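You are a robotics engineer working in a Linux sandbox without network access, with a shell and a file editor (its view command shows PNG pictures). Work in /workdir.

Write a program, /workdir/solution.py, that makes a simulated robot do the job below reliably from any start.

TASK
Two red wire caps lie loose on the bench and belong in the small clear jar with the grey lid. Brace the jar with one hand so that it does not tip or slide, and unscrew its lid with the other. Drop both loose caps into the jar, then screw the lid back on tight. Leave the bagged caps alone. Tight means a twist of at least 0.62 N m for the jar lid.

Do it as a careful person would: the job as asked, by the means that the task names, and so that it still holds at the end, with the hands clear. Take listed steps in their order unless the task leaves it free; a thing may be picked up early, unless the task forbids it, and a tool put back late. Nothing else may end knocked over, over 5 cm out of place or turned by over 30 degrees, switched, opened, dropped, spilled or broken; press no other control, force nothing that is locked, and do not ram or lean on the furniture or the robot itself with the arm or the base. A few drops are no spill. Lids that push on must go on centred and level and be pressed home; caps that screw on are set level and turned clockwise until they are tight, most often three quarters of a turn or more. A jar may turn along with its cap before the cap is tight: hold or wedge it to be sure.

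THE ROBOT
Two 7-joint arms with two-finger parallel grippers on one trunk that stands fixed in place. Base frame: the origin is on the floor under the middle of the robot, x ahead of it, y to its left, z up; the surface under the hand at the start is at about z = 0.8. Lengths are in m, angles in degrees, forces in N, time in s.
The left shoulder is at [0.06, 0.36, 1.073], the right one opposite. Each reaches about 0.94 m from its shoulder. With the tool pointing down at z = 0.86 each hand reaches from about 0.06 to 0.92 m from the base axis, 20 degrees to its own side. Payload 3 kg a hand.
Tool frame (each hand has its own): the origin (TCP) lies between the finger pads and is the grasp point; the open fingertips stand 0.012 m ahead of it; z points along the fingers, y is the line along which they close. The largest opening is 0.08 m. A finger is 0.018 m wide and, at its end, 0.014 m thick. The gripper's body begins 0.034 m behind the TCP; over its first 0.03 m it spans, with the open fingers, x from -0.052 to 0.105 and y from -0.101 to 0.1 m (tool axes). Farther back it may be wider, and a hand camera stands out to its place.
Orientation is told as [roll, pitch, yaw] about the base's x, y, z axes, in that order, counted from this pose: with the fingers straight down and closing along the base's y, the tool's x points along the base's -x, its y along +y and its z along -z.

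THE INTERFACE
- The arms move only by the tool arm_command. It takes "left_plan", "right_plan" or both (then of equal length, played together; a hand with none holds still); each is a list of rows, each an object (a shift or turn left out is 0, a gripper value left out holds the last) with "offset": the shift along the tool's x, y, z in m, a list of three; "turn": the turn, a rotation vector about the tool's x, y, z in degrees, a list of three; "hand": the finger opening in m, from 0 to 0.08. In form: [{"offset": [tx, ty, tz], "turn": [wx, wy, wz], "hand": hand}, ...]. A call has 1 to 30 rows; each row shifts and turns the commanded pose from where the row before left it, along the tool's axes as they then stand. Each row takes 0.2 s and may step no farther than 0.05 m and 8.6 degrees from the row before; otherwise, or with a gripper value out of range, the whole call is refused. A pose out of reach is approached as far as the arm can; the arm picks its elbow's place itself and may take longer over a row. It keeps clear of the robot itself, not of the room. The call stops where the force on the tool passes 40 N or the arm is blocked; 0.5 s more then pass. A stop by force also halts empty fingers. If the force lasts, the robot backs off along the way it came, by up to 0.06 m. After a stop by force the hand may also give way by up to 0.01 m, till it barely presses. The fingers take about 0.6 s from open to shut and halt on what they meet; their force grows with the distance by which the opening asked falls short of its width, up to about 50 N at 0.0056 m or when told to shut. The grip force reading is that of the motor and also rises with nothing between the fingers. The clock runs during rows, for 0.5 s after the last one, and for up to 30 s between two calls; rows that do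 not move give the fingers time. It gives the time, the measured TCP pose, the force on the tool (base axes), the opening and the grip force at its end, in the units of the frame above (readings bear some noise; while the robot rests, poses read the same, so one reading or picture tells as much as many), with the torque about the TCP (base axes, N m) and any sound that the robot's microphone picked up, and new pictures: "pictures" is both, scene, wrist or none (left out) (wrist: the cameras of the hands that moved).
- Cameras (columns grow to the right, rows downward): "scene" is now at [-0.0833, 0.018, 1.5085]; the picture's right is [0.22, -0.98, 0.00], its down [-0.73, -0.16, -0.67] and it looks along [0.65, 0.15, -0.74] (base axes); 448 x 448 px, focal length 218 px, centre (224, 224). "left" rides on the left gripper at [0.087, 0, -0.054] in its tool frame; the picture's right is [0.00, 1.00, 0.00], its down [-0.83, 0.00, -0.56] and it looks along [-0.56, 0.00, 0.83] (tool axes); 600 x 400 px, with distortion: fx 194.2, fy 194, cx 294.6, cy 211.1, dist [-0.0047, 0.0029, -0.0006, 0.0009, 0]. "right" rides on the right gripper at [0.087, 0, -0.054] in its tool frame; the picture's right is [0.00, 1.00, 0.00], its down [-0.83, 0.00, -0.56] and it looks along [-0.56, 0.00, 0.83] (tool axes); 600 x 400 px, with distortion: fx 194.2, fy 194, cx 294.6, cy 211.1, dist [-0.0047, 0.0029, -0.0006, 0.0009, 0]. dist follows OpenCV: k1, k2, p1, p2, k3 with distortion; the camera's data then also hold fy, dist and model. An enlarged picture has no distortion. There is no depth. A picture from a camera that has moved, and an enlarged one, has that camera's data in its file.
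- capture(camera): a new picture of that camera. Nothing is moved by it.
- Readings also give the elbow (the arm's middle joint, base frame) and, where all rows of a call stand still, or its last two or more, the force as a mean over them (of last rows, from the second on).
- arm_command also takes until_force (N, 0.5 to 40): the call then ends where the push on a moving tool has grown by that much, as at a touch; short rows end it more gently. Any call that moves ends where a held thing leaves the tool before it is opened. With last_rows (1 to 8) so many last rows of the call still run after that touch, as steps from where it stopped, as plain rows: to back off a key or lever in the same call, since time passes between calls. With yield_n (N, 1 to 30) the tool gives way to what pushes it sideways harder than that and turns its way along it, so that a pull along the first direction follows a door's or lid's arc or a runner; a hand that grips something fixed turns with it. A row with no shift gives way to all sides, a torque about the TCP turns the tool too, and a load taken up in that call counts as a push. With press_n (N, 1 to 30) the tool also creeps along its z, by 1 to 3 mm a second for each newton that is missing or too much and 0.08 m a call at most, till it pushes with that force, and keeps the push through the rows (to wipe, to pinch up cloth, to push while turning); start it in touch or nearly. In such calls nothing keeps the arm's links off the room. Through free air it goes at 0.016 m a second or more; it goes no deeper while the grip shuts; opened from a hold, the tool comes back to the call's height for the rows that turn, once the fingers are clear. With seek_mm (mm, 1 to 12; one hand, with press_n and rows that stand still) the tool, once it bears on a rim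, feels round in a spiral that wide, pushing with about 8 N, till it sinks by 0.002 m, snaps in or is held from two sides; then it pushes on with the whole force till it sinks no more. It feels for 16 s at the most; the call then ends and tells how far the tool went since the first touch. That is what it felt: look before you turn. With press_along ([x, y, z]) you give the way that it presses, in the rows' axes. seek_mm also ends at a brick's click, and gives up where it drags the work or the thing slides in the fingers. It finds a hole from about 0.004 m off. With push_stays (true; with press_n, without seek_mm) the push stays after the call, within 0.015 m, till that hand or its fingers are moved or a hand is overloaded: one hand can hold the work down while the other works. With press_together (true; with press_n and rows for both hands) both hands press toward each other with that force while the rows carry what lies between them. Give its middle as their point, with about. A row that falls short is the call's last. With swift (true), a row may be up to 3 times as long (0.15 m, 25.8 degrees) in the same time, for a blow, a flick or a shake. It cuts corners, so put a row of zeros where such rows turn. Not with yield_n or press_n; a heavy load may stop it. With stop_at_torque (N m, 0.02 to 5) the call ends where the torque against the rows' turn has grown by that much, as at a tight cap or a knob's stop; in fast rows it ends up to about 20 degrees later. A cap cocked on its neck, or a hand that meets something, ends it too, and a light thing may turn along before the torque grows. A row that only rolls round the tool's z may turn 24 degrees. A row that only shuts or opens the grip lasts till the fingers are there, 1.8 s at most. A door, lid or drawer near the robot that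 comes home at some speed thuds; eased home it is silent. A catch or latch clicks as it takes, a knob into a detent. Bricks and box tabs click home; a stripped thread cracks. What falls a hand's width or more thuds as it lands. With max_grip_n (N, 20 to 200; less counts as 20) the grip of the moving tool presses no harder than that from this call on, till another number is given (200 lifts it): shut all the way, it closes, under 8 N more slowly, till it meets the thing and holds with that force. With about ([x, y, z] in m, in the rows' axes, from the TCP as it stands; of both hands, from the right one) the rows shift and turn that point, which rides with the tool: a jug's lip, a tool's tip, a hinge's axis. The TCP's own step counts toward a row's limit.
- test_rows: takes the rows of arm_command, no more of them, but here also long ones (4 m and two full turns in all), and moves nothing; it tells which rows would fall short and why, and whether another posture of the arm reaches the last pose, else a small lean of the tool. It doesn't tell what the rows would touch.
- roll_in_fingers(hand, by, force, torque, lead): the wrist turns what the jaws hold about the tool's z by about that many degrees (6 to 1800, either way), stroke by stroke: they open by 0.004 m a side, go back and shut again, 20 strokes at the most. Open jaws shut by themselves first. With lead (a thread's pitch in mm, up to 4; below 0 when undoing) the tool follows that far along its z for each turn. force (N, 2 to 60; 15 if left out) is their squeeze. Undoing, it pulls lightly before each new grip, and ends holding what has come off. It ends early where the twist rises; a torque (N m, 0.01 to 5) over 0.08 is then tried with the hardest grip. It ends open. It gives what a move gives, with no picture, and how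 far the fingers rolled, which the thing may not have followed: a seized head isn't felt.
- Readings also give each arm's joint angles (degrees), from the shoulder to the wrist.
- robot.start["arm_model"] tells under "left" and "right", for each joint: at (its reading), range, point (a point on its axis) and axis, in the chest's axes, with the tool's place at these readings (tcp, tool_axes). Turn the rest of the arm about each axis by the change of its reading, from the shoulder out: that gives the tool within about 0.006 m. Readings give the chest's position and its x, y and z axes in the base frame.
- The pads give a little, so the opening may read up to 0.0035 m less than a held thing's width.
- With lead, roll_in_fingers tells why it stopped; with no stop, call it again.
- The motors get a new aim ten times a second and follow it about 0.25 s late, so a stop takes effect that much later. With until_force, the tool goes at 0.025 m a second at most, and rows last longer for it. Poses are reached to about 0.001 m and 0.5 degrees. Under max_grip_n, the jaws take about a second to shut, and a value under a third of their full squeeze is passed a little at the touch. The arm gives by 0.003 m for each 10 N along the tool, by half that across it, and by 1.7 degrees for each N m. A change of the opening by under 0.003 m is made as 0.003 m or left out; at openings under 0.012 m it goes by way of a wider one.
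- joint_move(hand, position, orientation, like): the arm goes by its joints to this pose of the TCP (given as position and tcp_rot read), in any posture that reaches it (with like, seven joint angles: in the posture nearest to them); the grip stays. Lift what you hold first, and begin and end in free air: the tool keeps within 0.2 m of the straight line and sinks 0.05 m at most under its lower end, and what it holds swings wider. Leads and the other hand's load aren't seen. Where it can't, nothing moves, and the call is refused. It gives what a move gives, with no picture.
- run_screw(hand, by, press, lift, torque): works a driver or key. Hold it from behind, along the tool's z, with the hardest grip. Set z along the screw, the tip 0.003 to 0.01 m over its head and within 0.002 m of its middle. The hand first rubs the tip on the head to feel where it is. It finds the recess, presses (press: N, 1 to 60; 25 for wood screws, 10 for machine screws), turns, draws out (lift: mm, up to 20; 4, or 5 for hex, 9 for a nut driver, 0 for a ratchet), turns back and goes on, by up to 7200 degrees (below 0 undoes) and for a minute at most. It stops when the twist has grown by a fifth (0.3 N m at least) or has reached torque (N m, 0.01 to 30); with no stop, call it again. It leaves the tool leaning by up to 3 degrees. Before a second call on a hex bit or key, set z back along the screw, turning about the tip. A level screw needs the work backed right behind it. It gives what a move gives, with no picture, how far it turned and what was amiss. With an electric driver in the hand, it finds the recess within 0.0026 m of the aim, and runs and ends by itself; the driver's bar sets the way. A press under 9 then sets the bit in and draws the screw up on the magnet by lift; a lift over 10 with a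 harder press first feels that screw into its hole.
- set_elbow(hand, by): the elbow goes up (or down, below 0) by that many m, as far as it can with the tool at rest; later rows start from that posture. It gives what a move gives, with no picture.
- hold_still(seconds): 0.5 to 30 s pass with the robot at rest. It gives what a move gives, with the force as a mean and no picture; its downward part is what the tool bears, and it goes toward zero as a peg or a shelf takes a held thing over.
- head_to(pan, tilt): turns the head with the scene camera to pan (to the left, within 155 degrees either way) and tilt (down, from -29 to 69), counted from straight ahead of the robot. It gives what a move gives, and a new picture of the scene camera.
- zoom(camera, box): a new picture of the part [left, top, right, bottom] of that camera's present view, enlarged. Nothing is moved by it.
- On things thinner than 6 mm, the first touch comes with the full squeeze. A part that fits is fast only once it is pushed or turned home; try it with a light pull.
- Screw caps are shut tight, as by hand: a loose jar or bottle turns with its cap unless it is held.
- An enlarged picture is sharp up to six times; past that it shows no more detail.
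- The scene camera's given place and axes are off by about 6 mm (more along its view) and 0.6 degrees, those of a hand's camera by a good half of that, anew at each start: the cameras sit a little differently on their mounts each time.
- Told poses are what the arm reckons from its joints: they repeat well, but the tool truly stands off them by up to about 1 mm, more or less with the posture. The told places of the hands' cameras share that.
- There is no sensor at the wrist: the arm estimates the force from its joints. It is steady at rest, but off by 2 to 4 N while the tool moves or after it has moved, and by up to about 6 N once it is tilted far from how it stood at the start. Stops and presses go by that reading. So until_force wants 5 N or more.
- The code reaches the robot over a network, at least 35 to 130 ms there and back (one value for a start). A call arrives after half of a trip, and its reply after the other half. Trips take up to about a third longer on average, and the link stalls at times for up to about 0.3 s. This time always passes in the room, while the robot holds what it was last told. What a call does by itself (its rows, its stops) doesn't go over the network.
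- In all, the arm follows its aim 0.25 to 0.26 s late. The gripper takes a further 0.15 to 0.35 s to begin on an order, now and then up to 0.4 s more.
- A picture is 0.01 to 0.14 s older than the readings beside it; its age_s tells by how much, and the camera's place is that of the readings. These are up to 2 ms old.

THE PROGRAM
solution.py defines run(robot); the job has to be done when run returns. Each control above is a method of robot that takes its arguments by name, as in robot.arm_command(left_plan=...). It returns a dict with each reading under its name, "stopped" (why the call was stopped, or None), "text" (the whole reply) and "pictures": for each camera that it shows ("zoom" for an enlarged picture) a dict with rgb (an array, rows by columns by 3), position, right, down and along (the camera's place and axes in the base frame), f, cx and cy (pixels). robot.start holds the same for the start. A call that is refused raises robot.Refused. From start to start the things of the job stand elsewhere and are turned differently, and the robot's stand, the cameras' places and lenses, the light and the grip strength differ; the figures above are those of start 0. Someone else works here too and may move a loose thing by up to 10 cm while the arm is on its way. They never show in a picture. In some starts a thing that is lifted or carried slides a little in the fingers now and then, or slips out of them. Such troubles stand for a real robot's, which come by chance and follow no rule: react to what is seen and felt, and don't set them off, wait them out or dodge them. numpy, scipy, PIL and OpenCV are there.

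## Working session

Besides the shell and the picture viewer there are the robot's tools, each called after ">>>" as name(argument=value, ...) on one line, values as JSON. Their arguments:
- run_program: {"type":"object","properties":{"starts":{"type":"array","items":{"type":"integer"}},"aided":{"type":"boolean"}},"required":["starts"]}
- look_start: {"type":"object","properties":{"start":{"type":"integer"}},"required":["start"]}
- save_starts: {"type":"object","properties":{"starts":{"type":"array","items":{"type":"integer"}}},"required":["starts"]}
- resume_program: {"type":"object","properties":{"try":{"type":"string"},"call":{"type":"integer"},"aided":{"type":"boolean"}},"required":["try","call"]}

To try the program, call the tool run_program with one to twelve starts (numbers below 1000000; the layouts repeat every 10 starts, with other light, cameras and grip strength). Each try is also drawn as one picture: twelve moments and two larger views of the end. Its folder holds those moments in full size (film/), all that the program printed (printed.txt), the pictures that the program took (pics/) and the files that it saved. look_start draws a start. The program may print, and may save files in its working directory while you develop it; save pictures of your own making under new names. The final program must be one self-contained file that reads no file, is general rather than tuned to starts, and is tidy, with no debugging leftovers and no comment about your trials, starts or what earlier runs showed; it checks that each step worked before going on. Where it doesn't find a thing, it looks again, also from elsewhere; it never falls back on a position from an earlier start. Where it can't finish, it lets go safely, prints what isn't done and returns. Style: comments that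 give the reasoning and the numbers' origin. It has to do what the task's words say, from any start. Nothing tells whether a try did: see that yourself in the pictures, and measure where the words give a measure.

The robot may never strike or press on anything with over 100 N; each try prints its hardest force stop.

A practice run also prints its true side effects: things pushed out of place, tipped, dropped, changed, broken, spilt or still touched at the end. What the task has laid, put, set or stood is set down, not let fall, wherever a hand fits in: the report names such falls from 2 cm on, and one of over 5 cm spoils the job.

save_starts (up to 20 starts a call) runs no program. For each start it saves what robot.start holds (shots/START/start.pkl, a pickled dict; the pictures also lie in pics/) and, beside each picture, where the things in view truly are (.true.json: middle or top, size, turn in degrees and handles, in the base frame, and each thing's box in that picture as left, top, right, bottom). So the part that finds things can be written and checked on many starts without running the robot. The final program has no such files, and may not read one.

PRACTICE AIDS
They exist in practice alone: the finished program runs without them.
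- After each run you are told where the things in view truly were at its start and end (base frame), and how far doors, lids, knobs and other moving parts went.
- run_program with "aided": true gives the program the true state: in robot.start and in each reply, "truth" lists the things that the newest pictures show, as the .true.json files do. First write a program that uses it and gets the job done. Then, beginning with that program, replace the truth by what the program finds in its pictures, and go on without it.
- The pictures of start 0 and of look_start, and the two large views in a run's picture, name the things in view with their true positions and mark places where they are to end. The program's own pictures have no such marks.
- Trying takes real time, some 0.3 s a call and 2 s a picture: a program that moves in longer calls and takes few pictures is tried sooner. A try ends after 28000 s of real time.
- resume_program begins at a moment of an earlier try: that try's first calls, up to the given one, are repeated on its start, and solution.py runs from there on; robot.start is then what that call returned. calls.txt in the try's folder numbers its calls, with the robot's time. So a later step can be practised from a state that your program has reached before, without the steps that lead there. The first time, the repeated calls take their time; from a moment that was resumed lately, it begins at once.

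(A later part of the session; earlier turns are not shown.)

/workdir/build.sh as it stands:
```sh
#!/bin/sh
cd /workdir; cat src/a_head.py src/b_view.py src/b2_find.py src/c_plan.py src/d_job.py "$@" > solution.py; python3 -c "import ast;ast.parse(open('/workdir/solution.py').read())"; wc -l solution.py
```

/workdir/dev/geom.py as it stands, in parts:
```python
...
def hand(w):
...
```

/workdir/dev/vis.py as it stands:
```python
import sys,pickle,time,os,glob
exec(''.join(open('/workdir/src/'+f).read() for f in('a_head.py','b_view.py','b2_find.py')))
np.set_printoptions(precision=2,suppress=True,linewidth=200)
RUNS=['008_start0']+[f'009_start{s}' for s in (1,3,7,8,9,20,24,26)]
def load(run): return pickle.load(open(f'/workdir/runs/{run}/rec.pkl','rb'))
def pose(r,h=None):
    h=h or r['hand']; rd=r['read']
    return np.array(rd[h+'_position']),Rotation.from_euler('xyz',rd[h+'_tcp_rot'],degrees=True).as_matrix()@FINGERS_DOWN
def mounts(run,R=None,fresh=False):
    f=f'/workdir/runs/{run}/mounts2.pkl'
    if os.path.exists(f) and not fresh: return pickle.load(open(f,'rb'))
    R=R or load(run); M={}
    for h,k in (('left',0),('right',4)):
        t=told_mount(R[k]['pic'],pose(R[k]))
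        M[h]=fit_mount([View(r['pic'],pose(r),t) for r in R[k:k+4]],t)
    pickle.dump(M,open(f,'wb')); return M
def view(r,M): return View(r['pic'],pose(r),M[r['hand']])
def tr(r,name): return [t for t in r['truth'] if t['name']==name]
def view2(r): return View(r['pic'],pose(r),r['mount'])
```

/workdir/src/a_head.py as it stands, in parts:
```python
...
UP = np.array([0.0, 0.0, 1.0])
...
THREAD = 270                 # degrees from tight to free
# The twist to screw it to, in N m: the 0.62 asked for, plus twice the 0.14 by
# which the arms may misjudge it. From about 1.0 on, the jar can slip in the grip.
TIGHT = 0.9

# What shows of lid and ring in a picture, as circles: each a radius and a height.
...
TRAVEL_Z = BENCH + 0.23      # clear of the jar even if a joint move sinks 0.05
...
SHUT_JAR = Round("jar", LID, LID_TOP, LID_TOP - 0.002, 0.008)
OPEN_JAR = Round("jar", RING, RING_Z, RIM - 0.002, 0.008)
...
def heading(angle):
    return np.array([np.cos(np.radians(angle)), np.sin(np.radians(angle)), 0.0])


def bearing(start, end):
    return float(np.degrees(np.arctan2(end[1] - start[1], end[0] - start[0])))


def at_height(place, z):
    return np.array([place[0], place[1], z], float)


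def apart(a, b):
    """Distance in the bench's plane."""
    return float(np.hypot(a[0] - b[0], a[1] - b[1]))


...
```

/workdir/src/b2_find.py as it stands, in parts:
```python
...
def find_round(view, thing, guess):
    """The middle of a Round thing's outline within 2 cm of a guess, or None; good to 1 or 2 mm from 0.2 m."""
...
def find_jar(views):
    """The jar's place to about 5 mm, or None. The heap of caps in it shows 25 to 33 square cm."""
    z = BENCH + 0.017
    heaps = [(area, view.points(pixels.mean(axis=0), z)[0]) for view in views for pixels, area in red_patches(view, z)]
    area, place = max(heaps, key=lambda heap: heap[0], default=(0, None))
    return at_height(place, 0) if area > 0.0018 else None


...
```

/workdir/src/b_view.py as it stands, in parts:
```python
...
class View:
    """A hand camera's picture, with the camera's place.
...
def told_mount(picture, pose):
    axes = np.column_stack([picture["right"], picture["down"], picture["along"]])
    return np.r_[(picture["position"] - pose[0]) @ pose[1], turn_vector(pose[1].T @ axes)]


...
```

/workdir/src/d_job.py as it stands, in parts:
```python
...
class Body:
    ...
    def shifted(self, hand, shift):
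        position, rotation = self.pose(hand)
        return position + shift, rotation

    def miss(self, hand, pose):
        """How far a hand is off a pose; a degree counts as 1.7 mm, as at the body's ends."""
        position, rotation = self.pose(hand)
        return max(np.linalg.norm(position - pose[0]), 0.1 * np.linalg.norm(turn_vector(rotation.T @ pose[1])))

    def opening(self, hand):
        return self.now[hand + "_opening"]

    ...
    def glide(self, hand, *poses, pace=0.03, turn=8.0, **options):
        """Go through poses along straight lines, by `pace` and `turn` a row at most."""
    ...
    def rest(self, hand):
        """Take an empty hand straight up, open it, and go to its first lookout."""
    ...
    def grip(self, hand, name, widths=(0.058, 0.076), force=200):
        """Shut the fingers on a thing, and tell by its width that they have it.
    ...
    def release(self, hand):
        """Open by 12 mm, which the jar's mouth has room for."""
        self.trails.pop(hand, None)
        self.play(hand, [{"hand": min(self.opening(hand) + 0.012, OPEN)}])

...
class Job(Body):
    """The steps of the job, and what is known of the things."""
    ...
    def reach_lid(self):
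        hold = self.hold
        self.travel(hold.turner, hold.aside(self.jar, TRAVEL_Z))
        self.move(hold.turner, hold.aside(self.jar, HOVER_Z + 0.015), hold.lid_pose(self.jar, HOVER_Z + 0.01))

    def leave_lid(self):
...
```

View /workdir/runs/020_start152/film.png

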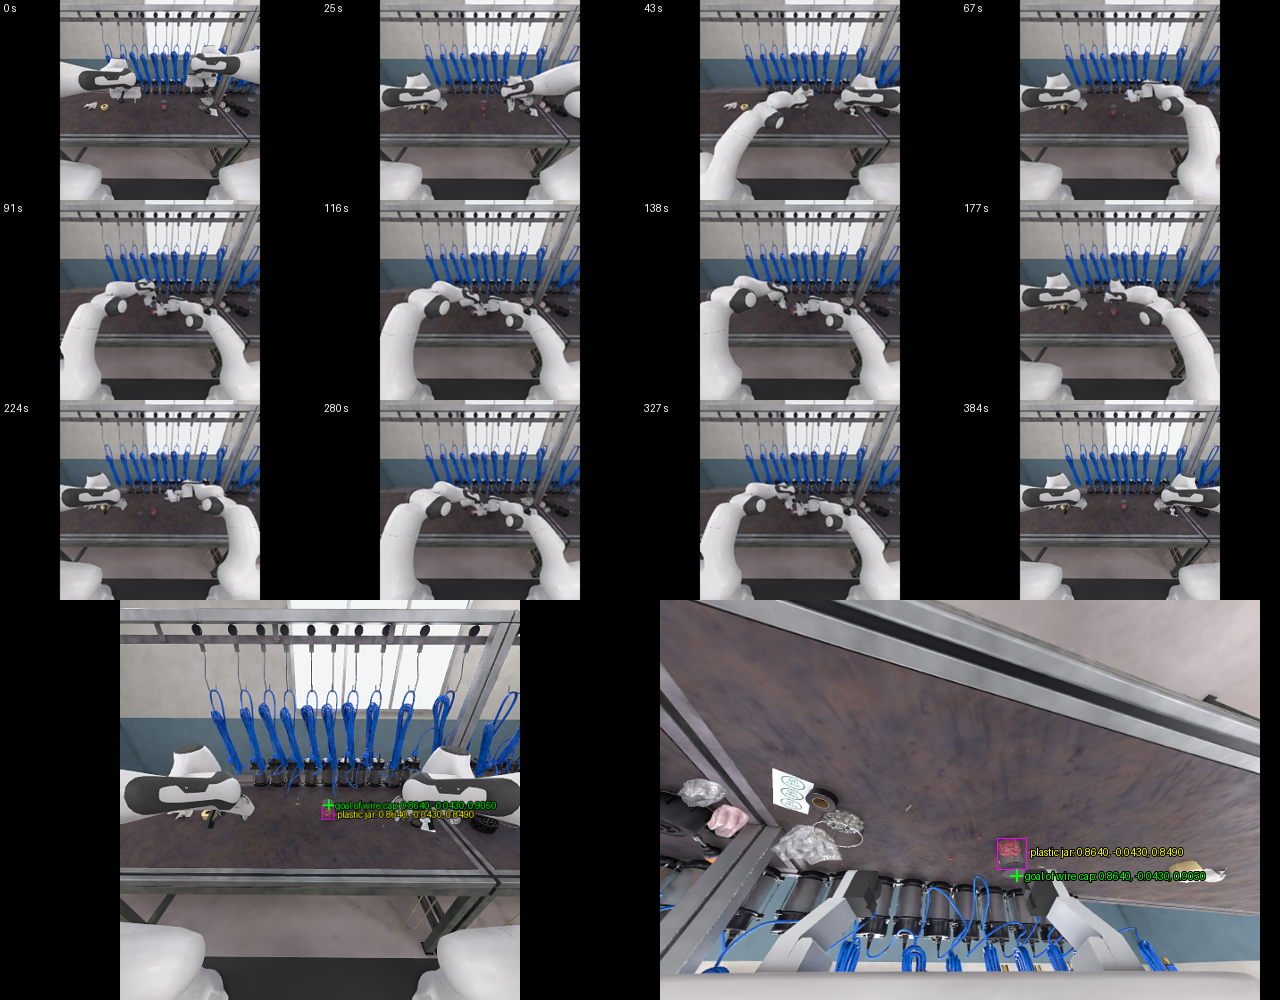

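```bash
cd /workdir && for s in 152 157 147 143; do echo "=== $s"; grep -A2 "== align" runs/020_start$s/log.txt | grep find_round | sed -E 's/np.float64//; s/array//' | cut -c1-150; grep -E "grip unscrew|lift_lid|surround" runs/020_start$s/log.txt | cut -c1-150; done
```

```text
=== 152
[  79.8] #18 find_round align jar (([0.7649, 0.0772]), (2.6)) sc 0.86 err [ 3.9 -2.8] true yaw -34.0 tilt 0 0.2s
[  84.0] #19 find_round g jar (([0.762 , 0.0808]), (-0.4)) sc 0.92 err [1.  0.8] true yaw -34.0 tilt 0 0.1s
[ 237.9] #41 find_round align jar (([0.7648, 0.0775]), (3.0)) sc 0.85 err [ 3.8 -3.5] true yaw -35.0 tilt 0 0.2s
[ 242.1] #42 find_round g jar (([0.7621, 0.0811]), (1.7)) sc 0.84 err [1.1 0.1] true yaw -35.0 tilt 0 0.1s
[  95.7]    grip unscrew left  [0.7616 0.0811 0.9058] 0.0699 F [-0.6, -2.1, 0.0] tw 0.04 
[ 105.6]    grip unscrew left  [0.7621 0.0805 0.9054] 0.0708 F [-0.8, 0.2, 0.0] tw 0.12 
[ 113.8]    grip unscrew left  [0.7623 0.0815 0.9066] 0.0711 F [-0.3, -2.4, 2.1] tw 0.02 
[ 123.4]    grip unscrew left  [0.762  0.0808 0.9064] 0.0702 F [-0.4, -2.0, 0.4] tw -0.06 
[ 131.8]    grip unscrew left  [0.7619 0.0813 0.9063] 0.0708 F [-0.7, -2.3, 0.0] tw -0.03 
[ 136.4]    glide lift_lid left  [0.7618 0.0808 0.9279] 0.0708 F [-1.3, 0.1, -0.3] tw 0.03 
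=== 157
[  52.4] #14 find_round align jar (([0.7602, 0.1042]), (-1.1)) sc 0.93 err [0.2 1.2] true yaw -157.0 tilt 0 0.2s
[  56.5] #15 find_round g jar (([0.7595, 0.1029]), (-0.8)) sc 0.90 err [-1.5 -0.1] true yaw -157.0 tilt 0 0.1s
[ 219.1] #41 find_round align jar (([0.7606, 0.1035]), (-0.9)) sc 0.88 err [-0.4  0.5] true yaw -158.0 tilt 0 0.2s
[ 224.0] #42 find_round g jar (([0.7595, 0.1039]), (1.6)) sc 0.82 err [-1.5  0.9] true yaw -158.0 tilt 0 0.1s
[  66.7]    grip unscrew left  [0.7599 0.1022 0.9044] 0.0711 F [-0.3, 1.4, -0.7] tw -0.16 
[  74.4]    grip unscrew left  [0.7596 0.1018 0.906 ] 0.0707 F [1.2, -0.6, -0.6] tw -0.22 
[  84.1]    grip unscrew left  [0.7589 0.1011 0.906 ] 0.07 F [-0.3, 1.6, -0.9] tw -0.29 
[  92.0]    grip unscrew left  [0.7597 0.1025 0.9079] 0.0709 F [0.6, -0.3, -2.1] tw -0.19 
[ 100.0]    grip unscrew left  [0.7604 0.1031 0.9072] 0.0704 F [-0.1, 0.1, -1.4] tw -0.14 
[ 104.5]    glide lift_lid left  [0.76   0.1024 0.9289] 0.0704 F [-0.4, 1.0, -2.5] tw -0.15 
=== 147
[  55.1] #14 find_round align jar (([0.7604, 0.1033]), (-0.3)) sc 0.93 err [0.4 0.3] true yaw -157.0 tilt 0 0.2s
[  60.1] #15 find_round g jar (([0.76  , 0.1032]), (-1.5)) sc 0.89 err [-0.   0.2] true yaw -157.0 tilt 0 0.1s
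[ 232.1] #41 find_round align jar (([0.7606, 0.1036]), (-0.1)) sc 0.85 err [-0.4 -0.4] true yaw -154.0 tilt 0 0.2s
[ 237.6] #42 find_round g jar (([0.7607, 0.1046]), (1.0)) sc 0.81 err [-0.3  1.6] true yaw -154.0 tilt 0 0.1s
[  71.5]    grip unscrew left  [0.7599 0.103  0.9041] 0.07 F [1.3, -0.1, 1.7] tw -0.07 
[  79.8]    grip unscrew left  [0.7598 0.1033 0.9057] 0.0712 F [2.3, 0.4, 0.7] tw -0.12 
[  88.7]    grip unscrew left  [0.7595 0.1025 0.9055] 0.0704 F [1.1, 0.7, 1.0] tw -0.03 
[  97.1]    grip unscrew left  [0.7603 0.1035 0.9072] 0.0704 F [0.8, 0.4, 0.6] tw -0.03 
[ 105.7]    grip unscrew left  [0.7604 0.1036 0.9076] 0.0712 F [1.6, 1.4, -1.0] tw -0.17 
[ 110.3]    glide lift_lid left  [0.7606 0.1038 0.9279] 0.0712 F [-0.3, 1.5, -1.7] tw -0.05 
=== 143
[  55.6] #14 find_round align jar (([ 0.5298, -0.0425]), (-0.0)) sc 0.80 err [-0.2 -0.5] true yaw -158.0 tilt 0 0.2s
[  59.6] #15 find_round g jar (([ 0.5297, -0.0422]), (-0.1)) sc 0.93 err [-0.3 -0.2] true yaw -158.0 tilt 0 0.1s
[ 206.8] #37 find_round align jar (([ 0.5299, -0.0424]), (0.2)) sc 0.87 err [ 0.9 -0.4] true yaw -160.0 tilt 0 0.2s
[ 210.9] #38 find_round g jar (([ 0.5291, -0.0419]), (1.5)) sc 0.84 err [0.1 0.1] true yaw -160.0 tilt 0 0.1s
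[  68.4]    grip unscrew left  [ 0.5293 -0.0423  0.9046] 0.0712 F [-1.3, -1.4, 1.6] tw -0.22 
[  76.2]    grip unscrew left  [ 0.5303 -0.0412  0.9046] 0.0706 F [-0.4, 0.1, 0.8] tw -0.16 
[  85.2]    grip unscrew left  [ 0.5296 -0.0419  0.9061] 0.0703 F [-0.8, -1.3, -0.3] tw -0.22 
[  95.3]    grip unscrew left  [ 0.5302 -0.042   0.9069] 0.0711 F [-1.1, -0.8, 0.6] tw -0.27 
[ 103.3]    grip unscrew left  [ 0.529  -0.0417  0.9074] 0.0707 F [-0.5, -1.1, 0.2] tw -0.32 
[ 107.9]    glide lift_lid left  [ 0.5298 -0.043   0.9288] 0.0707 F [-0.8, 0.6, -1.8] tw -0.31 
```

```bash
cd /workdir && python3 - <<'EOF'
def sub(path, old, new):
    s=open(path).read(); assert s.count(old)==1,(path,old,s.count(old)); open(path,'w').write(s.replace(old,new))
sub('src/a_head.py','''# The twist to screw it to, in N m: the 0.62 asked for, plus twice the 0.14 by
# which the arms may misjudge it. From about 1.0 on, the jar can slip in the grip.
TIGHT = 0.9
''','''# The twist to screw it to, in N m: the 0.62 asked for, plus well over the 0.2 by
# which the arms may misjudge it. Much more would turn the jar in the bracing hand.
TIGHT = 0.95
''')
sub('src/d_job.py','''        hold = self.hold
        if self.miss(hold.brace, self.grasp) > 0.0015:      # a stop by force leaves it where a pull has drawn it
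''','''        hold = self.hold
        # After a stop by force, the bracing hand stays where the pull has drawn it.
        if self.miss(hold.brace, self.grasp) > 0.0015:
''')
EOF
./build.sh && awk 'length>120{print FILENAME": "FNR}' solution.py; python3 - <<'EOF'
import ast,re,collections
src=open('/workdir/solution.py').read(); t=ast.parse(src)
names=collections.Counter(re.findall(r'[A-Za-z_]\w*',src))
defs=[n.name for n in ast.walk(t) if isinstance(n,(ast.FunctionDef,ast.ClassDef))]
for n in ast.walk(t):
    if isinstance(n,ast.Name) and isinstance(n.ctx,ast.Store): defs.append(n.id)
    if isinstance(n,ast.Attribute) and isinstance(n.ctx,ast.Store): defs.append(n.attr)
print([d for d in set(defs) if names[d]<2])
# unused locals / args
for f in ast.walk(t):
    if isinstance(f,ast.FunctionDef):
        st={n.id for n in ast.walk(f) if isinstance(n,ast.Name) and isinstance(n.ctx,ast.Store)}|{a.arg for a in f.args.args}
        ld={n.id for n in ast.walk(f) if isinstance(n,ast.Name) and isinstance(n.ctx,ast.Load)}
        u=st-ld-{'_','self'}
        if u: print(f.name,u)
print(re.findall(r'.*(?:truth|open\(|pickle|start \d|TODO|debug).*',src))
EOF
md5sum solution.py
```

```text
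1422 solution.py
[]
[]
c952421ccfa6e698bdb16f6ee51292ed  solution.py
```

>>> run_program(starts=[200,201,202,203,204,205,206,207,208,209])

```text
start 200: the program ran to its end; ended at 328 s after 227 calls; force stops 0; side effects: none; picture: runs/021_start200/film.png
truly, at the start (base frame, m): plastic jar middle [0.663, -0.162, 0.849], turned 78.0 degrees; wire cap middle [0.544, 0.478, 0.811], turned -49.0 degrees; wire cap middle [0.747, 0.234, 0.811], turned 141.0 degrees; jar lid middle [0.663, -0.162, 0.894], turned 78.0 degrees
truly, at the end (base frame, m): plastic jar middle [0.663, -0.161, 0.849], turned 79.0 degrees; wire cap middle [0.65, -0.149, 0.834], turned -103.0 degrees; wire cap middle [0.654, -0.141, 0.832], turned -102.0 degrees; jar lid middle [0.663, -0.161, 0.895], turned 157.0 degrees
Both caps are in the jar, and its lid is tight.

start 201: the program ran to its end; ended at 306 s after 220 calls; force stops 0; side effects: none; picture: runs/021_start201/film.png
truly, at the start (base frame, m): plastic jar middle [0.763, -0.117, 0.849], turned -156.0 degrees; wire cap middle [0.679, 0.259, 0.811], turned 62.0 degrees; wire cap middle [0.75, 0.31, 0.811], turned 164.0 degrees; jar lid middle [0.763, -0.117, 0.894], turned -156.0 degrees
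truly, at the end (base frame, m): plastic jar middle [0.762, -0.118, 0.849], turned -156.0 degrees; wire cap middle [0.759, -0.108, 0.836], turned 60.0 degrees; wire cap middle [0.747, -0.119, 0.832], turned 41.0 degrees; jar lid middle [0.762, -0.118, 0.895], turned -77.0 degrees
Both caps are in the jar, and its lid is tight.

start 202: the program ran to its end; ended at 342 s after 252 calls; force stops 0; side effects: none; picture: runs/021_start202/film.png
truly, at the start (base frame, m): plastic jar middle [0.857, -0.044, 0.849], turned -34.0 degrees; wire cap middle [0.641, 0.358, 0.811], turned 179.0 degrees; wire cap middle [0.719, -0.038, 0.811], turned 44.0 degrees; jar lid middle [0.857, -0.044, 0.894], turned -34.0 degrees
truly, at the end (base frame, m): plastic jar middle [0.858, -0.043, 0.849], turned -35.0 degrees
Both caps are in the jar, and its lid is tight.

start 203: the program ran to its end; ended at 287 s after 224 calls; force stops 0; side effects: none; picture: runs/021_start203/film.png
truly, at the start (base frame, m): plastic jar middle [0.53, -0.042, 0.849], turned -158.0 degrees; wire cap middle [0.613, 0.215, 0.811], turned -125.0 degrees; wire cap middle [0.659, 0.3, 0.811], turned 80.0 degrees; jar lid middle [0.53, -0.042, 0.894], turned -158.0 degrees
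truly, at the end (base frame, m): plastic jar middle [0.529, -0.04, 0.849], turned -163.0 degrees; wire cap middle [0.512, -0.041, 0.832], turned -77.0 degrees; wire cap middle [0.525, -0.031, 0.834], turned 15.0 degrees; jar lid middle [0.529, -0.04, 0.895], turned -81.0 degrees
Both caps are in the jar, and its lid is tight.

start 204: the program ran to its end; ended at 302 s after 221 calls; force stops 0; side effects: none; picture: runs/021_start204/film.png
truly, at the start (base frame, m): plastic jar middle [0.465, 0.017, 0.849], turned 93.0 degrees; wire cap middle [0.627, 0.116, 0.811], turned 7.0 degrees; wire cap middle [0.719, 0.089, 0.811], turned 101.0 degrees; jar lid middle [0.465, 0.017, 0.894], turned 93.0 degrees; cord hank middle [0.96, 0.273, 1.276], turned 90.0 degrees; cord hank middle [0.954, 0.165, 1.267], turned 90.0 degrees; cord hank middle [0.963, 0.397, 1.264], turned 90.0 degrees
truly, at the end (base frame, m): plastic jar middle [0.468, 0.017, 0.849], turned 93.0 degrees; wire cap middle [0.464, 0.008, 0.833], turned -40.0 degrees; wire cap middle [0.474, 0.036, 0.832], turned -86.0 degrees; jar lid middle [0.468, 0.017, 0.895], turned 161.0 degrees
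Both caps are in the jar, and its lid is tight.

start 205: the program ran to its end; ended at 293 s after 226 calls; force stops 0; side effects: none; picture: runs/021_start205/film.png
truly, at the start (base frame, m): plastic jar middle [0.557, -0.05, 0.849], turned 88.0 degrees; wire cap middle [0.638, 0.232, 0.811], turned -162.0 degrees; wire cap middle [0.826, 0.193, 0.811], turned -27.0 degrees; jar lid middle [0.557, -0.05, 0.894], turned 88.0 degrees
truly, at the end (base frame, m): plastic jar middle [0.548, -0.055, 0.849], turned 85.0 degrees; wire cap middle [0.56, -0.056, 0.834], turned -113.0 degrees; wire cap middle [0.527, -0.048, 0.833], turned 153.0 degrees; jar lid middle [0.548, -0.055, 0.895], turned 168.0 degrees
Both caps are in the jar, and its lid is tight.

start 206: the program ran to its end; ended at 313 s after 223 calls; force stops 0; side effects: none; picture: runs/021_start206/film.png
truly, at the start (base frame, m): plastic jar middle [0.56, -0.21, 0.849], turned -13.0 degrees; wire cap middle [0.779, 0.171, 0.811], turned 76.0 degrees; wire cap middle [0.793, -0.019, 0.811], turned -47.0 degrees; jar lid middle [0.56, -0.21, 0.894], turned -13.0 degrees; cord hank middle [1.004, 0.165, 1.267], turned 90.0 degrees; cord hank middle [1.005, 0.055, 1.273], turned 90.0 degrees
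truly, at the end (base frame, m): plastic jar middle [0.559, -0.21, 0.849], turned -13.0 degrees; wire cap middle [0.566, -0.204, 0.834], turned 121.0 degrees; wire cap middle [0.579, -0.203, 0.832], turned -34.0 degrees; jar lid middle [0.559, -0.21, 0.895], turned 64.0 degrees
Both caps are in the jar, and its lid is tight.

start 207: the program ran to its end; ended at 296 s after 224 calls; force stops 0; side effects: none; picture: runs/021_start207/film.png
truly, at the start (base frame, m): plastic jar middle [0.76, 0.103, 0.849], turned -157.0 degrees; wire cap middle [0.65, 0.321, 0.811], turned 48.0 degrees; wire cap middle [0.578, 0.175, 0.811], turned -11.0 degrees; jar lid middle [0.76, 0.103, 0.894], turned -157.0 degrees
truly, at the end (base frame, m): plastic jar middle [0.76, 0.104, 0.849], turned -157.0 degrees; wire cap middle [0.755, 0.109, 0.832], turned 48.0 degrees; wire cap middle [0.739, 0.104, 0.83], turned 141.0 degrees; jar lid middle [0.76, 0.104, 0.895], turned -84.0 degrees
Both caps are in the jar, and its lid is tight.

start 208: the program ran to its end; ended at 293 s after 222 calls; force stops 0; side effects: none; picture: runs/021_start208/film.png
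truly, at the start (base frame, m): plastic jar middle [0.698, 0.015, 0.849], turned -95.0 degrees; wire cap middle [0.49, 0.134, 0.811], turned -115.0 degrees; wire cap middle [0.654, 0.378, 0.811], turned 61.0 degrees; jar lid middle [0.698, 0.015, 0.894], turned -95.0 degrees; cord hank middle [1.013, 0.346, 1.264], turned 90.0 degrees; cord hank middle [1.01, 0.223, 1.276], turned 90.0 degrees
truly, at the end (base frame, m): plastic jar middle [0.694, 0.012, 0.849], turned -96.0 degrees; wire cap middle [0.689, -0.002, 0.831], turned -30.0 degrees; wire cap middle [0.698, 0.025, 0.834], turned -3.0 degrees; jar lid middle [0.694, 0.012, 0.895], turned -14.0 degrees
Both caps are in the jar, and its lid is tight.

start 209: the program ran to its end; ended at 312 s after 223 calls; force stops 0; side effects: none; picture: runs/021_start209/film.png
truly, at the start (base frame, m): plastic jar middle [0.551, -0.059, 0.849], turned 10.0 degrees; wire cap middle [0.777, 0.163, 0.811], turned -53.0 degrees; wire cap middle [0.563, 0.063, 0.811], turned 58.0 degrees; jar lid middle [0.551, -0.059, 0.894], turned 10.0 degrees; cord hank middle [1.01, 0.223, 1.276], turned 90.0 degrees; cord hank middle [1.004, 0.115, 1.267], turned 90.0 degrees; cord hank middle [1.005, -0.208, 1.28], turned 90.0 degrees; cord hank middle [1.018, -0.333, 1.274], turned 90.0 degrees; cord hank middle [1.013, 0.347, 1.264], turned 90.0 degrees; cord hank middle [1.004, -0.101, 1.27], turned 90.0 degrees; cord hank middle [1.005, 0.005, 1.273], turned 90.0 degrees
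truly, at the end (base frame, m): plastic jar middle [0.551, -0.059, 0.849], turned 10.0 degrees; wire cap middle [0.568, -0.059, 0.832], turned -80.0 degrees; wire cap middle [0.563, -0.043, 0.831], turned -65.0 degrees; jar lid middle [0.551, -0.059, 0.895], turned 92.0 degrees
Both caps are in the jar, and its lid is tight.
```

View /workdir/runs/021_start202/film.png

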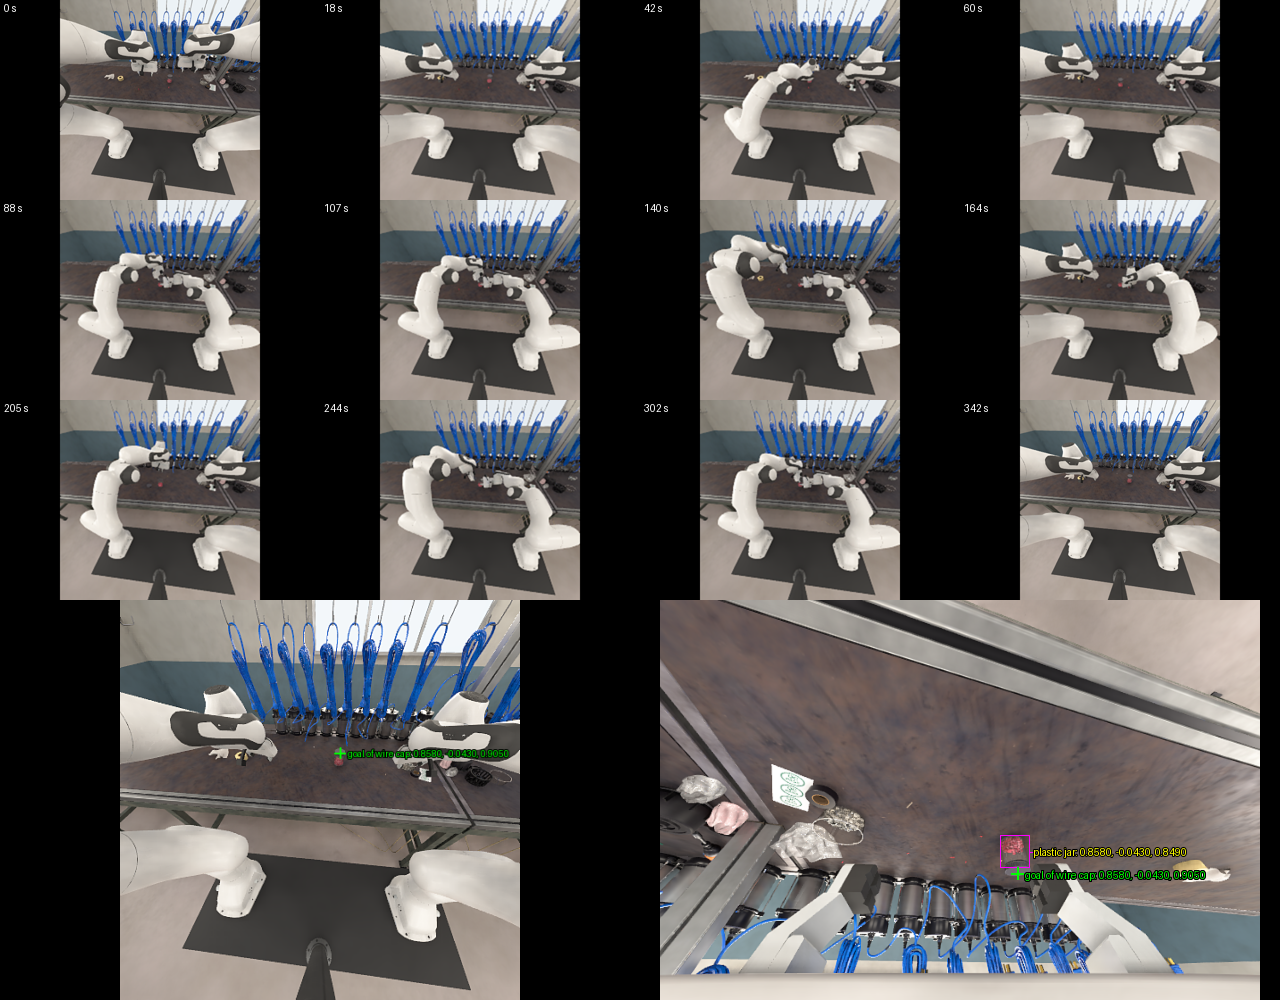

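View /workdir/runs/021_start205/film.png

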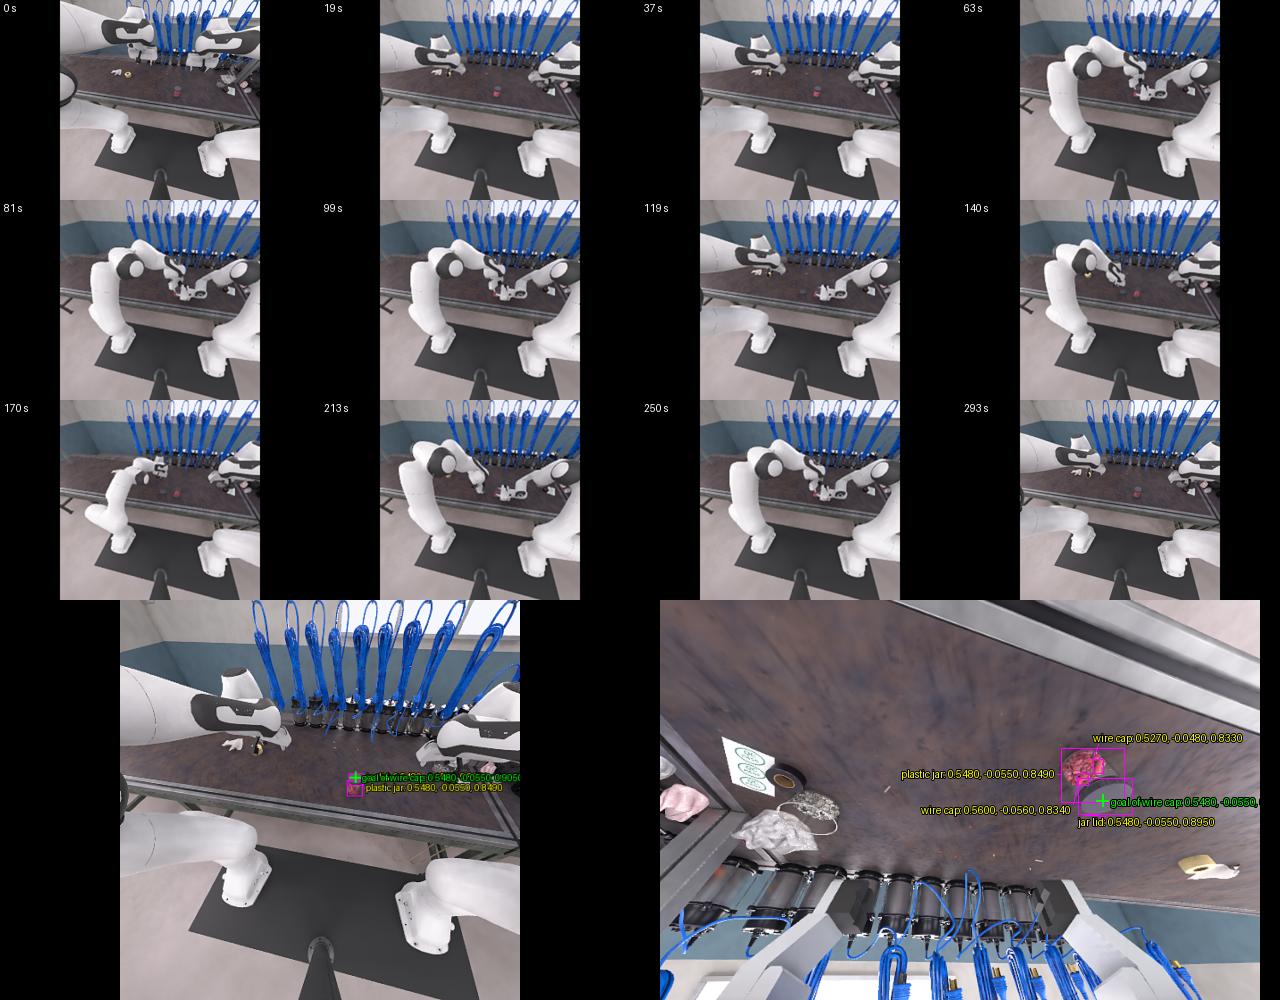

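```bash
cd /workdir && cp solution.py final_v1.py && ls runs/021_start202/pics | tr '\n' ' '; cat runs/021_start202/pics/$(ls runs/021_start202/pics | grep json | tail -1)
```

```text
000_left.json 000_left.png 000_right.json 000_right.png 000_scene.json 000_scene.png 004_left.json 004_left.png 007_left.json 007_left.png 010_left.json 010_left.png 012_left.json 012_left.png 017_right.json 017_right.png 020_right.json 020_right.png 022_right.json 022_right.png 025_right.json 025_right.png 028_left.json 028_left.png 030_right.json 030_right.png 034_left.json 034_left.png 036_left.json 036_left.png 049_left.json 049_left.png 050_right.json 050_right.png 053_right.json 053_right.png 056_right.json 056_right.png 058_right.json 058_right.png 060_right.json 060_right.png 064_right.json 064_right.png 068_left.json 068_left.png 071_right.json 071_right.png 079_right.json 079_right.png 086_right.json 086_right.png 092_right.json 092_right.png 098_right.json 098_right.png 118_left.json 118_left.png 119_right.json 119_right.png 124_right.json 124_right.png 126_right.json 126_right.png 133_right.json 133_right.png 141_left.json 141_left.png 142_right.json 142_right.png 147_left.json 147_left.png 149_left.json 149_left.png 157_left.json 157_left.png 165_left.json 165_left.png 166_right.json 166_right.png 169_right.json 169_right.png 172_right.json 172_right.png 174_right.json 174_right.png 176_right.json 176_right.png 179_right.json 179_right.png 183_left.json 183_left.png 187_left.json 187_left.png 189_left.json 189_left.png 197_right.json 197_right.png 200_right.json 200_right.png 204_right.json 204_right.png 206_right.json 206_right.png 220_right.json 220_right.png 234_right.json 234_right.png 248_right.json 248_right.png 262_right.json 262_right.png 271_left.json 271_left.png 272_right.json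 272_right.png 275_left.json 275_left.png 277_left.json 277_left.png 288_left.json 288_left.png 289_right.json 289_right.png {"position": [0.385, -0.3563, 1.1298], "right": [-0.2582, 0.9661, 0.0014], "down": [0.6286, 0.1669, 0.7596], "along": [0.7336, 0.1969, -0.6504], "f": 194.2, "cx": 294.6, "cy": 211.1, "fy": 194.0, "dist": [-0.0047, 0.0029, -0.0006, 0.0009, 0], "model": "radial", "age_s": 0.049}
```

```bash
cd /workdir && cat > dev/v28.py <<'EOF'
exec(open('/workdir/dev/vis.py').read())
import json
np.set_printoptions(precision=4)
def V(f):
    j=json.load(open(f)); j['rgb']=cv2.imread(f[:-5]+'.png')[...,::-1]
    p=(np.array(j['position']),np.eye(3)); return View(j,p,told_mount(j,p))
run,x,y=sys.argv[1],float(sys.argv[2]),float(sys.argv[3])
for f in sorted(glob.glob(f'/workdir/runs/{run}/pics/*_*t.json')):
    v=V(f)
    if apart(v.position,(x,y))<.13 and v.position[2]<1.06:
        print(os.path.basename(f),v.position,[find_round(v,t,(x,y)) for t in (SHUT_JAR,OPEN_JAR)])
    elif v.position[2]>1.1: print(os.path.basename(f),'survey',find_jar([v]))
EOF
python3 dev/v28.py 021_start205 0.553 -0.052; python3 - <<'EOF'
import cv2,numpy as np
d='/workdir/runs/021_start202/pics/'
cv2.imwrite('/workdir/dev/o.png',np.vstack([np.hstack([cv2.imread(d+f+'.png') for f in r]) for r in (('133_right','157_left'),('183_left','262_right'))]))
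EOF
```

```text
000_left.json survey [ 0.5489 -0.0432  0.    ]
000_right.json survey None
028_left.json survey [ 0.5518 -0.0481  0.    ]
030_right.json survey [ 0.5558 -0.0462  0.    ]
039_right.json [ 0.5547 -0.1646  0.9468] [array([ 0.5581, -0.0578,  0.9045]), None]
042_right.json [ 0.5529 -0.1386  0.9481] [array([ 0.5575, -0.0593,  0.905 ]), None]
045_right.json [ 0.5559 -0.1066  0.9481] [array([ 0.5574, -0.0583,  0.9048]), None]
049_left.json [0.5551 0.0499 0.9837] [array([ 0.5569, -0.0499,  0.9001]), None]
052_right.json [ 0.5558 -0.1067  0.9481] [array([ 0.5573, -0.0583,  0.9048]), None]
060_right.json [ 0.5567 -0.1074  0.948 ] [array([ 0.5584, -0.0578,  0.9055]), None]
066_right.json [ 0.5568 -0.1073  0.9483] [None, None]
075_right.json [ 0.5555 -0.1062  0.9488] [None, None]
082_right.json [ 0.5556 -0.106   0.9487] [None, None]
103_left.json survey [ 0.547  -0.0497  0.    ]
104_right.json survey [ 0.5507 -0.0483  0.    ]
119_left.json [0.4888 0.0063 1.0222] [None, array([ 0.5515, -0.0525,  0.8821])]
127_left.json survey [ 0.548  -0.0511  0.    ]
128_right.json survey [ 0.5517 -0.0478  0.    ]
143_left.json [0.4874 0.0056 1.0213] [None, array([ 0.5513, -0.0527,  0.8827])]
151_left.json survey [ 0.5483 -0.0521  0.    ]
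152_right.json survey [ 0.5518 -0.0477  0.    ]
160_right.json [ 0.5477 -0.1669  0.9478] [None, array([ 0.5527, -0.061 ,  0.8875])]
162_right.json [ 0.5499 -0.1423  0.9475] [None, array([ 0.5529, -0.061 ,  0.8873])]
166_right.json [ 0.5508 -0.1071  0.9482] [None, array([ 0.5521, -0.0606,  0.8873])]
169_left.json [0.549  0.0467 0.9835] [None, array([ 0.5517, -0.0528,  0.8837])]
183_right.json [ 0.5507 -0.1073  0.9483] [None, None]
186_right.json [ 0.5507 -0.1072  0.9483] [None, None]
191_right.json [ 0.5509 -0.1076  0.949 ] [None, None]
193_right.json [ 0.5509 -0.1071  0.9488] [None, None]
207_right.json [ 0.551  -0.1072  0.9491] [None, None]
221_right.json [ 0.5509 -0.1072  0.949 ] [None, None]
235_right.json [ 0.551  -0.1072  0.9491] [array([ 0.5527, -0.0597,  0.9057]), None]
251_right.json [ 0.5509 -0.1071  0.9489] [array([ 0.5521, -0.0602,  0.9051]), None]
259_left.json survey [ 0.5432 -0.053   0.    ]
260_right.json survey [ 0.5475 -0.0509  0.    ]
```

View /workdir/dev/o.png

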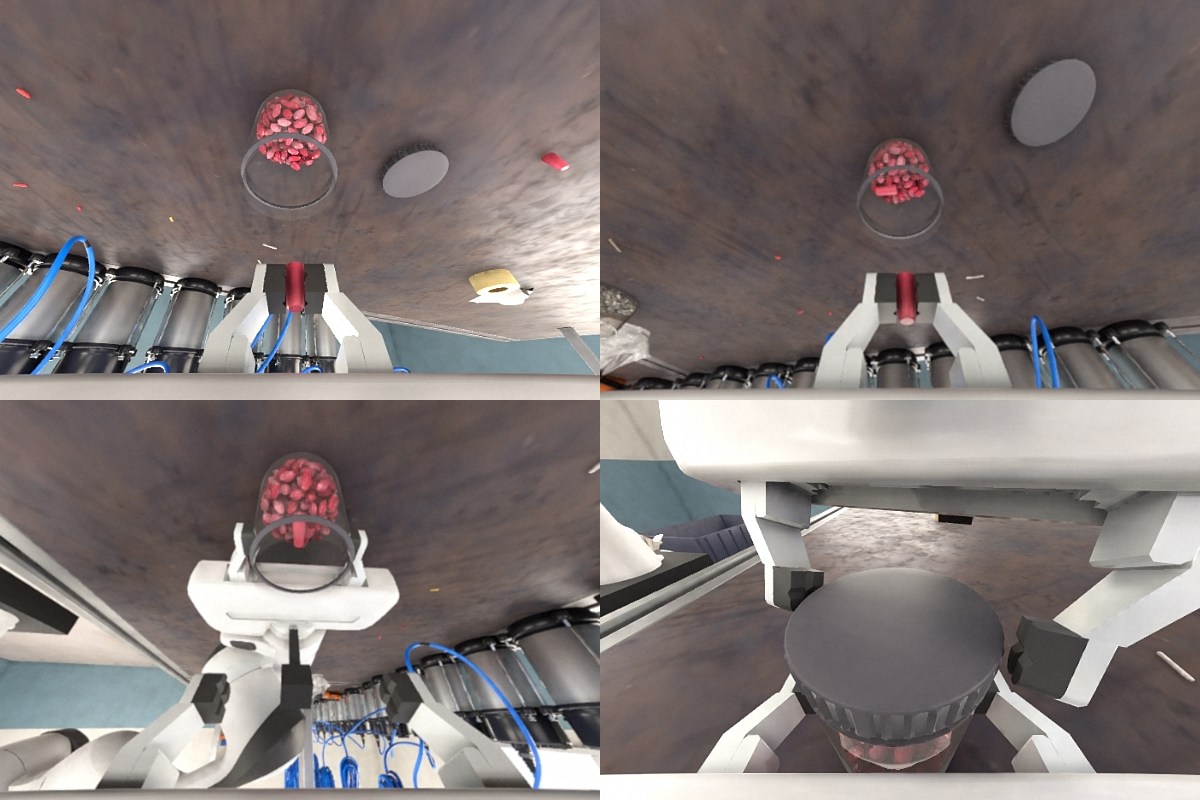

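```bash
cd /workdir && cat > dev/v29.py <<'EOF'
exec(open('/workdir/dev/vis.py').read())
RR=sorted(os.path.basename(p) for p in glob.glob('/workdir/runs/0[12][012456]_*'))
for run in RR:
    if not os.path.exists(f'/workdir/runs/{run}/rec.pkl'): continue
    R=load(run); out=[]; last=None
    for i,r in enumerate(R):
        J=tr(r,'plastic jar')
        if not J: continue
        if r['tag'].startswith('see_lid'): last=(r,J[0])
        elif last and r['tag'].startswith('survey'):
            p,Rm=pose(last[0]); d=(np.array(J[0]['centre'])-last[1]['centre'])@Rm*1e3
            out.append(f"{last[0]['hand'][0]} side/ahead {d[1:].round(0)} turn {(J[0]['yaw']-last[1]['yaw']+180)%360-180:.0f}"); q=last[0]['read'][last[0]['hand']+'_joint angles']; last=None
    if out: print(run,*out,np.round(q))
EOF
python3 dev/v29.py; grep -n "" runs/021_start205/calls.txt | sed -n 80,100p
```

```text
011_start0 l side/ahead [0. 0.] turn 1 l side/ahead [-0. -1.] turn 0 [ 11.  59.  29.  86. 113.  46.  22.]
011_start2 r side/ahead [-1.  0.] turn -1 r side/ahead [0. 0.] turn 0 [ 9. 79. 22. 47. 73. 71. 57.]
011_start5 r side/ahead [-4. -3.] turn -2 r side/ahead [-4. -2.] turn -2 [-10.  39.  23. 123.  95.  70.  18.]
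012_start101 l side/ahead [0. 0.] turn 0 l side/ahead [0. 0.] turn 0 [11. 69. 25. 64. 94. 50. 41.]
012_start102 r side/ahead [0. 0.] turn 0 r side/ahead [0. 0.] turn 0 [ 9. 78. 22. 49. 74. 71. 56.]
012_start103 r side/ahead [0. 0.] turn -1 r side/ahead [0. 0.] turn 0 [-10.  37.  24. 126.  95.  70.  17.]
012_start104 l side/ahead [0. 0.] turn 0 l side/ahead [0. 0.] turn 0 [ -8.  36.  27. 132.  94.  70.  14.]
012_start105 r side/ahead [0. 0.] turn 0 r side/ahead [ 4. -3.] turn 2 [-10.  39.  24. 122.  95.  70.  19.]
012_start106 r side/ahead [0. 0.] turn 0 r side/ahead [0. 0.] turn 0 [-22.  35.  16. 127.  84.  79.  19.]
012_start107 r side/ahead [0. 0.] turn 0 r side/ahead [0. 0.] turn 0 [10. 73. 23. 58. 83. 60. 49.]
012_start108 r side/ahead [-0.  0.] turn 0 r side/ahead [-4. -4.] turn 0 [-2. 56. 24. 90. 90. 63. 34.]
012_start109 r side/ahead [-1. -0.] turn 0 r side/ahead [0. 0.] turn 0 [-11.  38.  24. 124.  95.  70.  18.]
012_start110 l side/ahead [0. 0.] turn 0 l side/ahead [0. 0.] turn 0 [ 11.  58.  29.  86. 113.  46.  21.]
012_start115 r side/ahead [-4. -2.] turn -2 r side/ahead [0. 0.] turn 0 r side/ahead [ 0. -3.] turn 0 r side/ahead [1. 0.] turn 0 r side/ahead [-4. -2.] turn -3 r side/ahead [0. 0.] turn 0 r side/ahead [0. 0.] turn 0 r side/ahead [0. 0.] turn 0 r side/ahead [1. 0.] turn 0 r side/ahead [1. 0.] turn 0 r side/ahead [1. 0.] turn 0 r side/ahead [0. 0.] turn 0 r side/ahead [0. 0.] turn 0 r side/ahead [ 3. -3.] turn 3 r side/ahead [0. 0.] turn 0 [-11.  38.  24. 125.  96.  70.  17.]
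012_start118 r side/ahead [ 4. -4.] turn 3 r side/ahead [0. 0.] turn 0 [-2. 56. 23. 90. 91. 63. 34.]
014_start102 r side/ahead [0. 0.] turn 0 r side/ahead [-1.  0.] turn 0 [10. 79. 22. 46. 73. 71. 57.]
014_start115 r side/ahead [0. 0.] turn 0 r side/ahead [ 0. -1.] turn 0 [-10.  39.  24. 122.  95.  69.  19.]
014_start121 l side/ahead [0. 0.] turn 0 l side/ahead [0. 0.] turn 0 [11. 70. 24. 64. 95. 50. 42.]
014_start123 r side/ahead [0. 0.] turn -1 r side/ahead [0. 0.] turn 0 [-10.  38.  24. 126.  95.  70.  17.]
014_start124 l side/ahead [0. 0.] turn 0 l side/ahead [0. 0.] turn 0 [ -8.  36.  27. 132.  94.  70.  14.]
014_start126 r side/ahead [0. 0.] turn 0 r side/ahead [0. 0.] turn 0 [-22.  35.  16. 128.  85.  78.  19.]
015_start130 l side/ahead [0. 0.] turn 0 l side/ahead [0. 0.] turn 0 l side/ahead [-1.  0.] turn 0 l side/ahead [-0. -1.] turn 0 [  5.  50.  30. 104. 119.  52.  13.]
015_start133 r side/ahead [0. 0.] turn -1 r side/ahead [1. 0.] turn 1 r side/ahead [-1. -0.] turn -1 r side/ahead [ 3. -1.] turn 2 [-16.  35.  21. 130.  87.  76.  17.]
015_start137 r side/ahead [-1.  0.] turn 0 [10. 73. 24. 58. 82. 60. 49.]
016_start140 l side/ahead [0. 1.] turn 0 l side/ahead [0. 0.] turn 0 [ 12.  58.  28.  86. 114.  47.  22.]
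016_start141 l side/ahead [0. 0.] turn 0 l side/ahead [0. 0.] turn 0 [12. 70. 24. 64. 94. 51. 42.]
016_start142 r side/ahead [0. 0.] turn 0 r side/ahead [0. 0.] turn 0 [ 9. 78. 22. 49. 74. 71. 56.]
016_start143 r side/ahead [0. 0.] turn -1 r side/ahead [0. 0.] turn 1 [-10.  37.  25. 126.  95.  70.  17.]
016_start144 l side/ahead [-1. -0.] turn 0 l side/ahead [0. 0.] turn 0 [ -8.  35.  27. 132.  94.  70.  14.]
016_start145 r side/ahead [-4. -3.] turn -1 r side/ahead [0. 0.] turn 0 [-10.  39.  23. 123.  95.  70.  18.]
016_start146 r side/ahead [-1. -0.] turn 0 r side/ahead [-1. -0.] turn 0 [-23.  35.  16. 128.  86.  78.  18.]
016_start147 r side/ahead [ 0. -1.] turn 0 r side/ahead [0. 0.] turn 0 [10. 73. 23. 58. 82. 60. 50.]
016_start148 r side/ahead [-5. -3.] turn -2 r side/ahead [0. 0.] turn 0 [-2. 55. 24. 92. 91. 62. 33.]
016_start149 r side/ahead [0. 0.] turn 0 r side/ahead [0. 0.] turn 0 [-11.  38.  24. 124.  95.  70.  18.]
016_start152 r side/ahead [-1.  1.] turn 0 r side/ahead [ 0. -1.] turn 0 [ 7. 72. 24. 61. 84. 60. 48.]
016_start157 r side/ahead [ 0. -1.] turn 0 r side/ahead [ 6. -7.] turn -20 [10. 73. 24. 57. 81. 60. 50.]
020_start143 r side/ahead [0. 0.] turn -2 r side/ahead [0. 0.] turn 0 [ -9.  37.  24. 126.  95.  70.  17.]
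020_start147 r side/ahead [0. 0.] turn 0 r side/ahead [-4. -3.] turn -4 [ 9. 68. 25. 67. 94. 51. 41.]
020_start152 r side/ahead [0. 0.] turn 0 r side/ahead [0. 1.] turn 0 [ 9. 79. 22. 46. 73. 71. 57.]
020_start157 r side/ahead [0. 0.] turn -1 r side/ahead [-1. -0.] turn 0 [10. 73. 24. 57. 82. 60. 50.]
80:80 120.5 s arm_command
81:81 122.5 s arm_command
82:82 125.3 s joint_move
83:83 125.4 s capture
84:84 125.4 s capture
85:85 128.8 s joint_move
86:86 130.0 s arm_command
87:87 131.3 s arm_command
88:88 131.4 s capture
89:89 132.3 s arm_command
90:90 132.4 s capture
91:91 135.0 s arm_command
92:92 137.5 s arm_command
93:93 138.5 s arm_command
94:94 139.6 s arm_command
95:95 141.2 s arm_command
96:96 144.3 s arm_command
97:97 144.4 s capture
98:98 145.6 s arm_command
99:99 147.5 s arm_command
100:100 148.4 s arm_command
```

```bash
cd /workdir && sed -n 70,83p runs/021_start205/calls.txt; cat > dev/e8.py <<'EOF'

def run(robot):
    j=Job(robot); hand='right'; out=[]
    np.set_printoptions(precision=4,suppress=True,linewidth=200)
    yaw=bearing((0,0),j.pose(hand)[1][:,2])
    def T(tag):
        r=robot.capture(camera=hand); t={t['name']:t for t in r['truth']}; ja=t.get('plastic jar')
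        out.append(f"{tag} {j.now['time_s']} {j.pose(hand)[0]} {j.now[hand+'_tcp_rot']} {j.opening(hand)} jar {ja and (ja['centre'],ja['yaw'],ja['tilt'])} q {j.now[hand+'_joint angles']}")
    T('start')
    j.release(hand); T('released')
    j.glide(hand,j.shifted(hand,-0.075*heading(yaw)),pace=0.015); T('out')
    position,rotation=j.pose(hand)
    j.glide(hand,(position+0.02*UP,rotation),(at_height(position,TRAVEL_Z),rotation)); T('up')
    j.rest(hand); T('rest')
    print('\n'.join(out))
EOF
./build.sh dev/e8.py
```

```text
70 103.4 s arm_command
71 105.3 s arm_command
72 106.9 s arm_command
73 108.2 s arm_command
74 110.0 s arm_command
75 112.0 s arm_command
76 113.0 s arm_command
77 115.1 s arm_command
78 117.6 s joint_move
79 118.8 s arm_command
80 120.5 s arm_command
81 122.5 s arm_command
82 125.3 s joint_move
83 125.4 s capture
1437 solution.py
```

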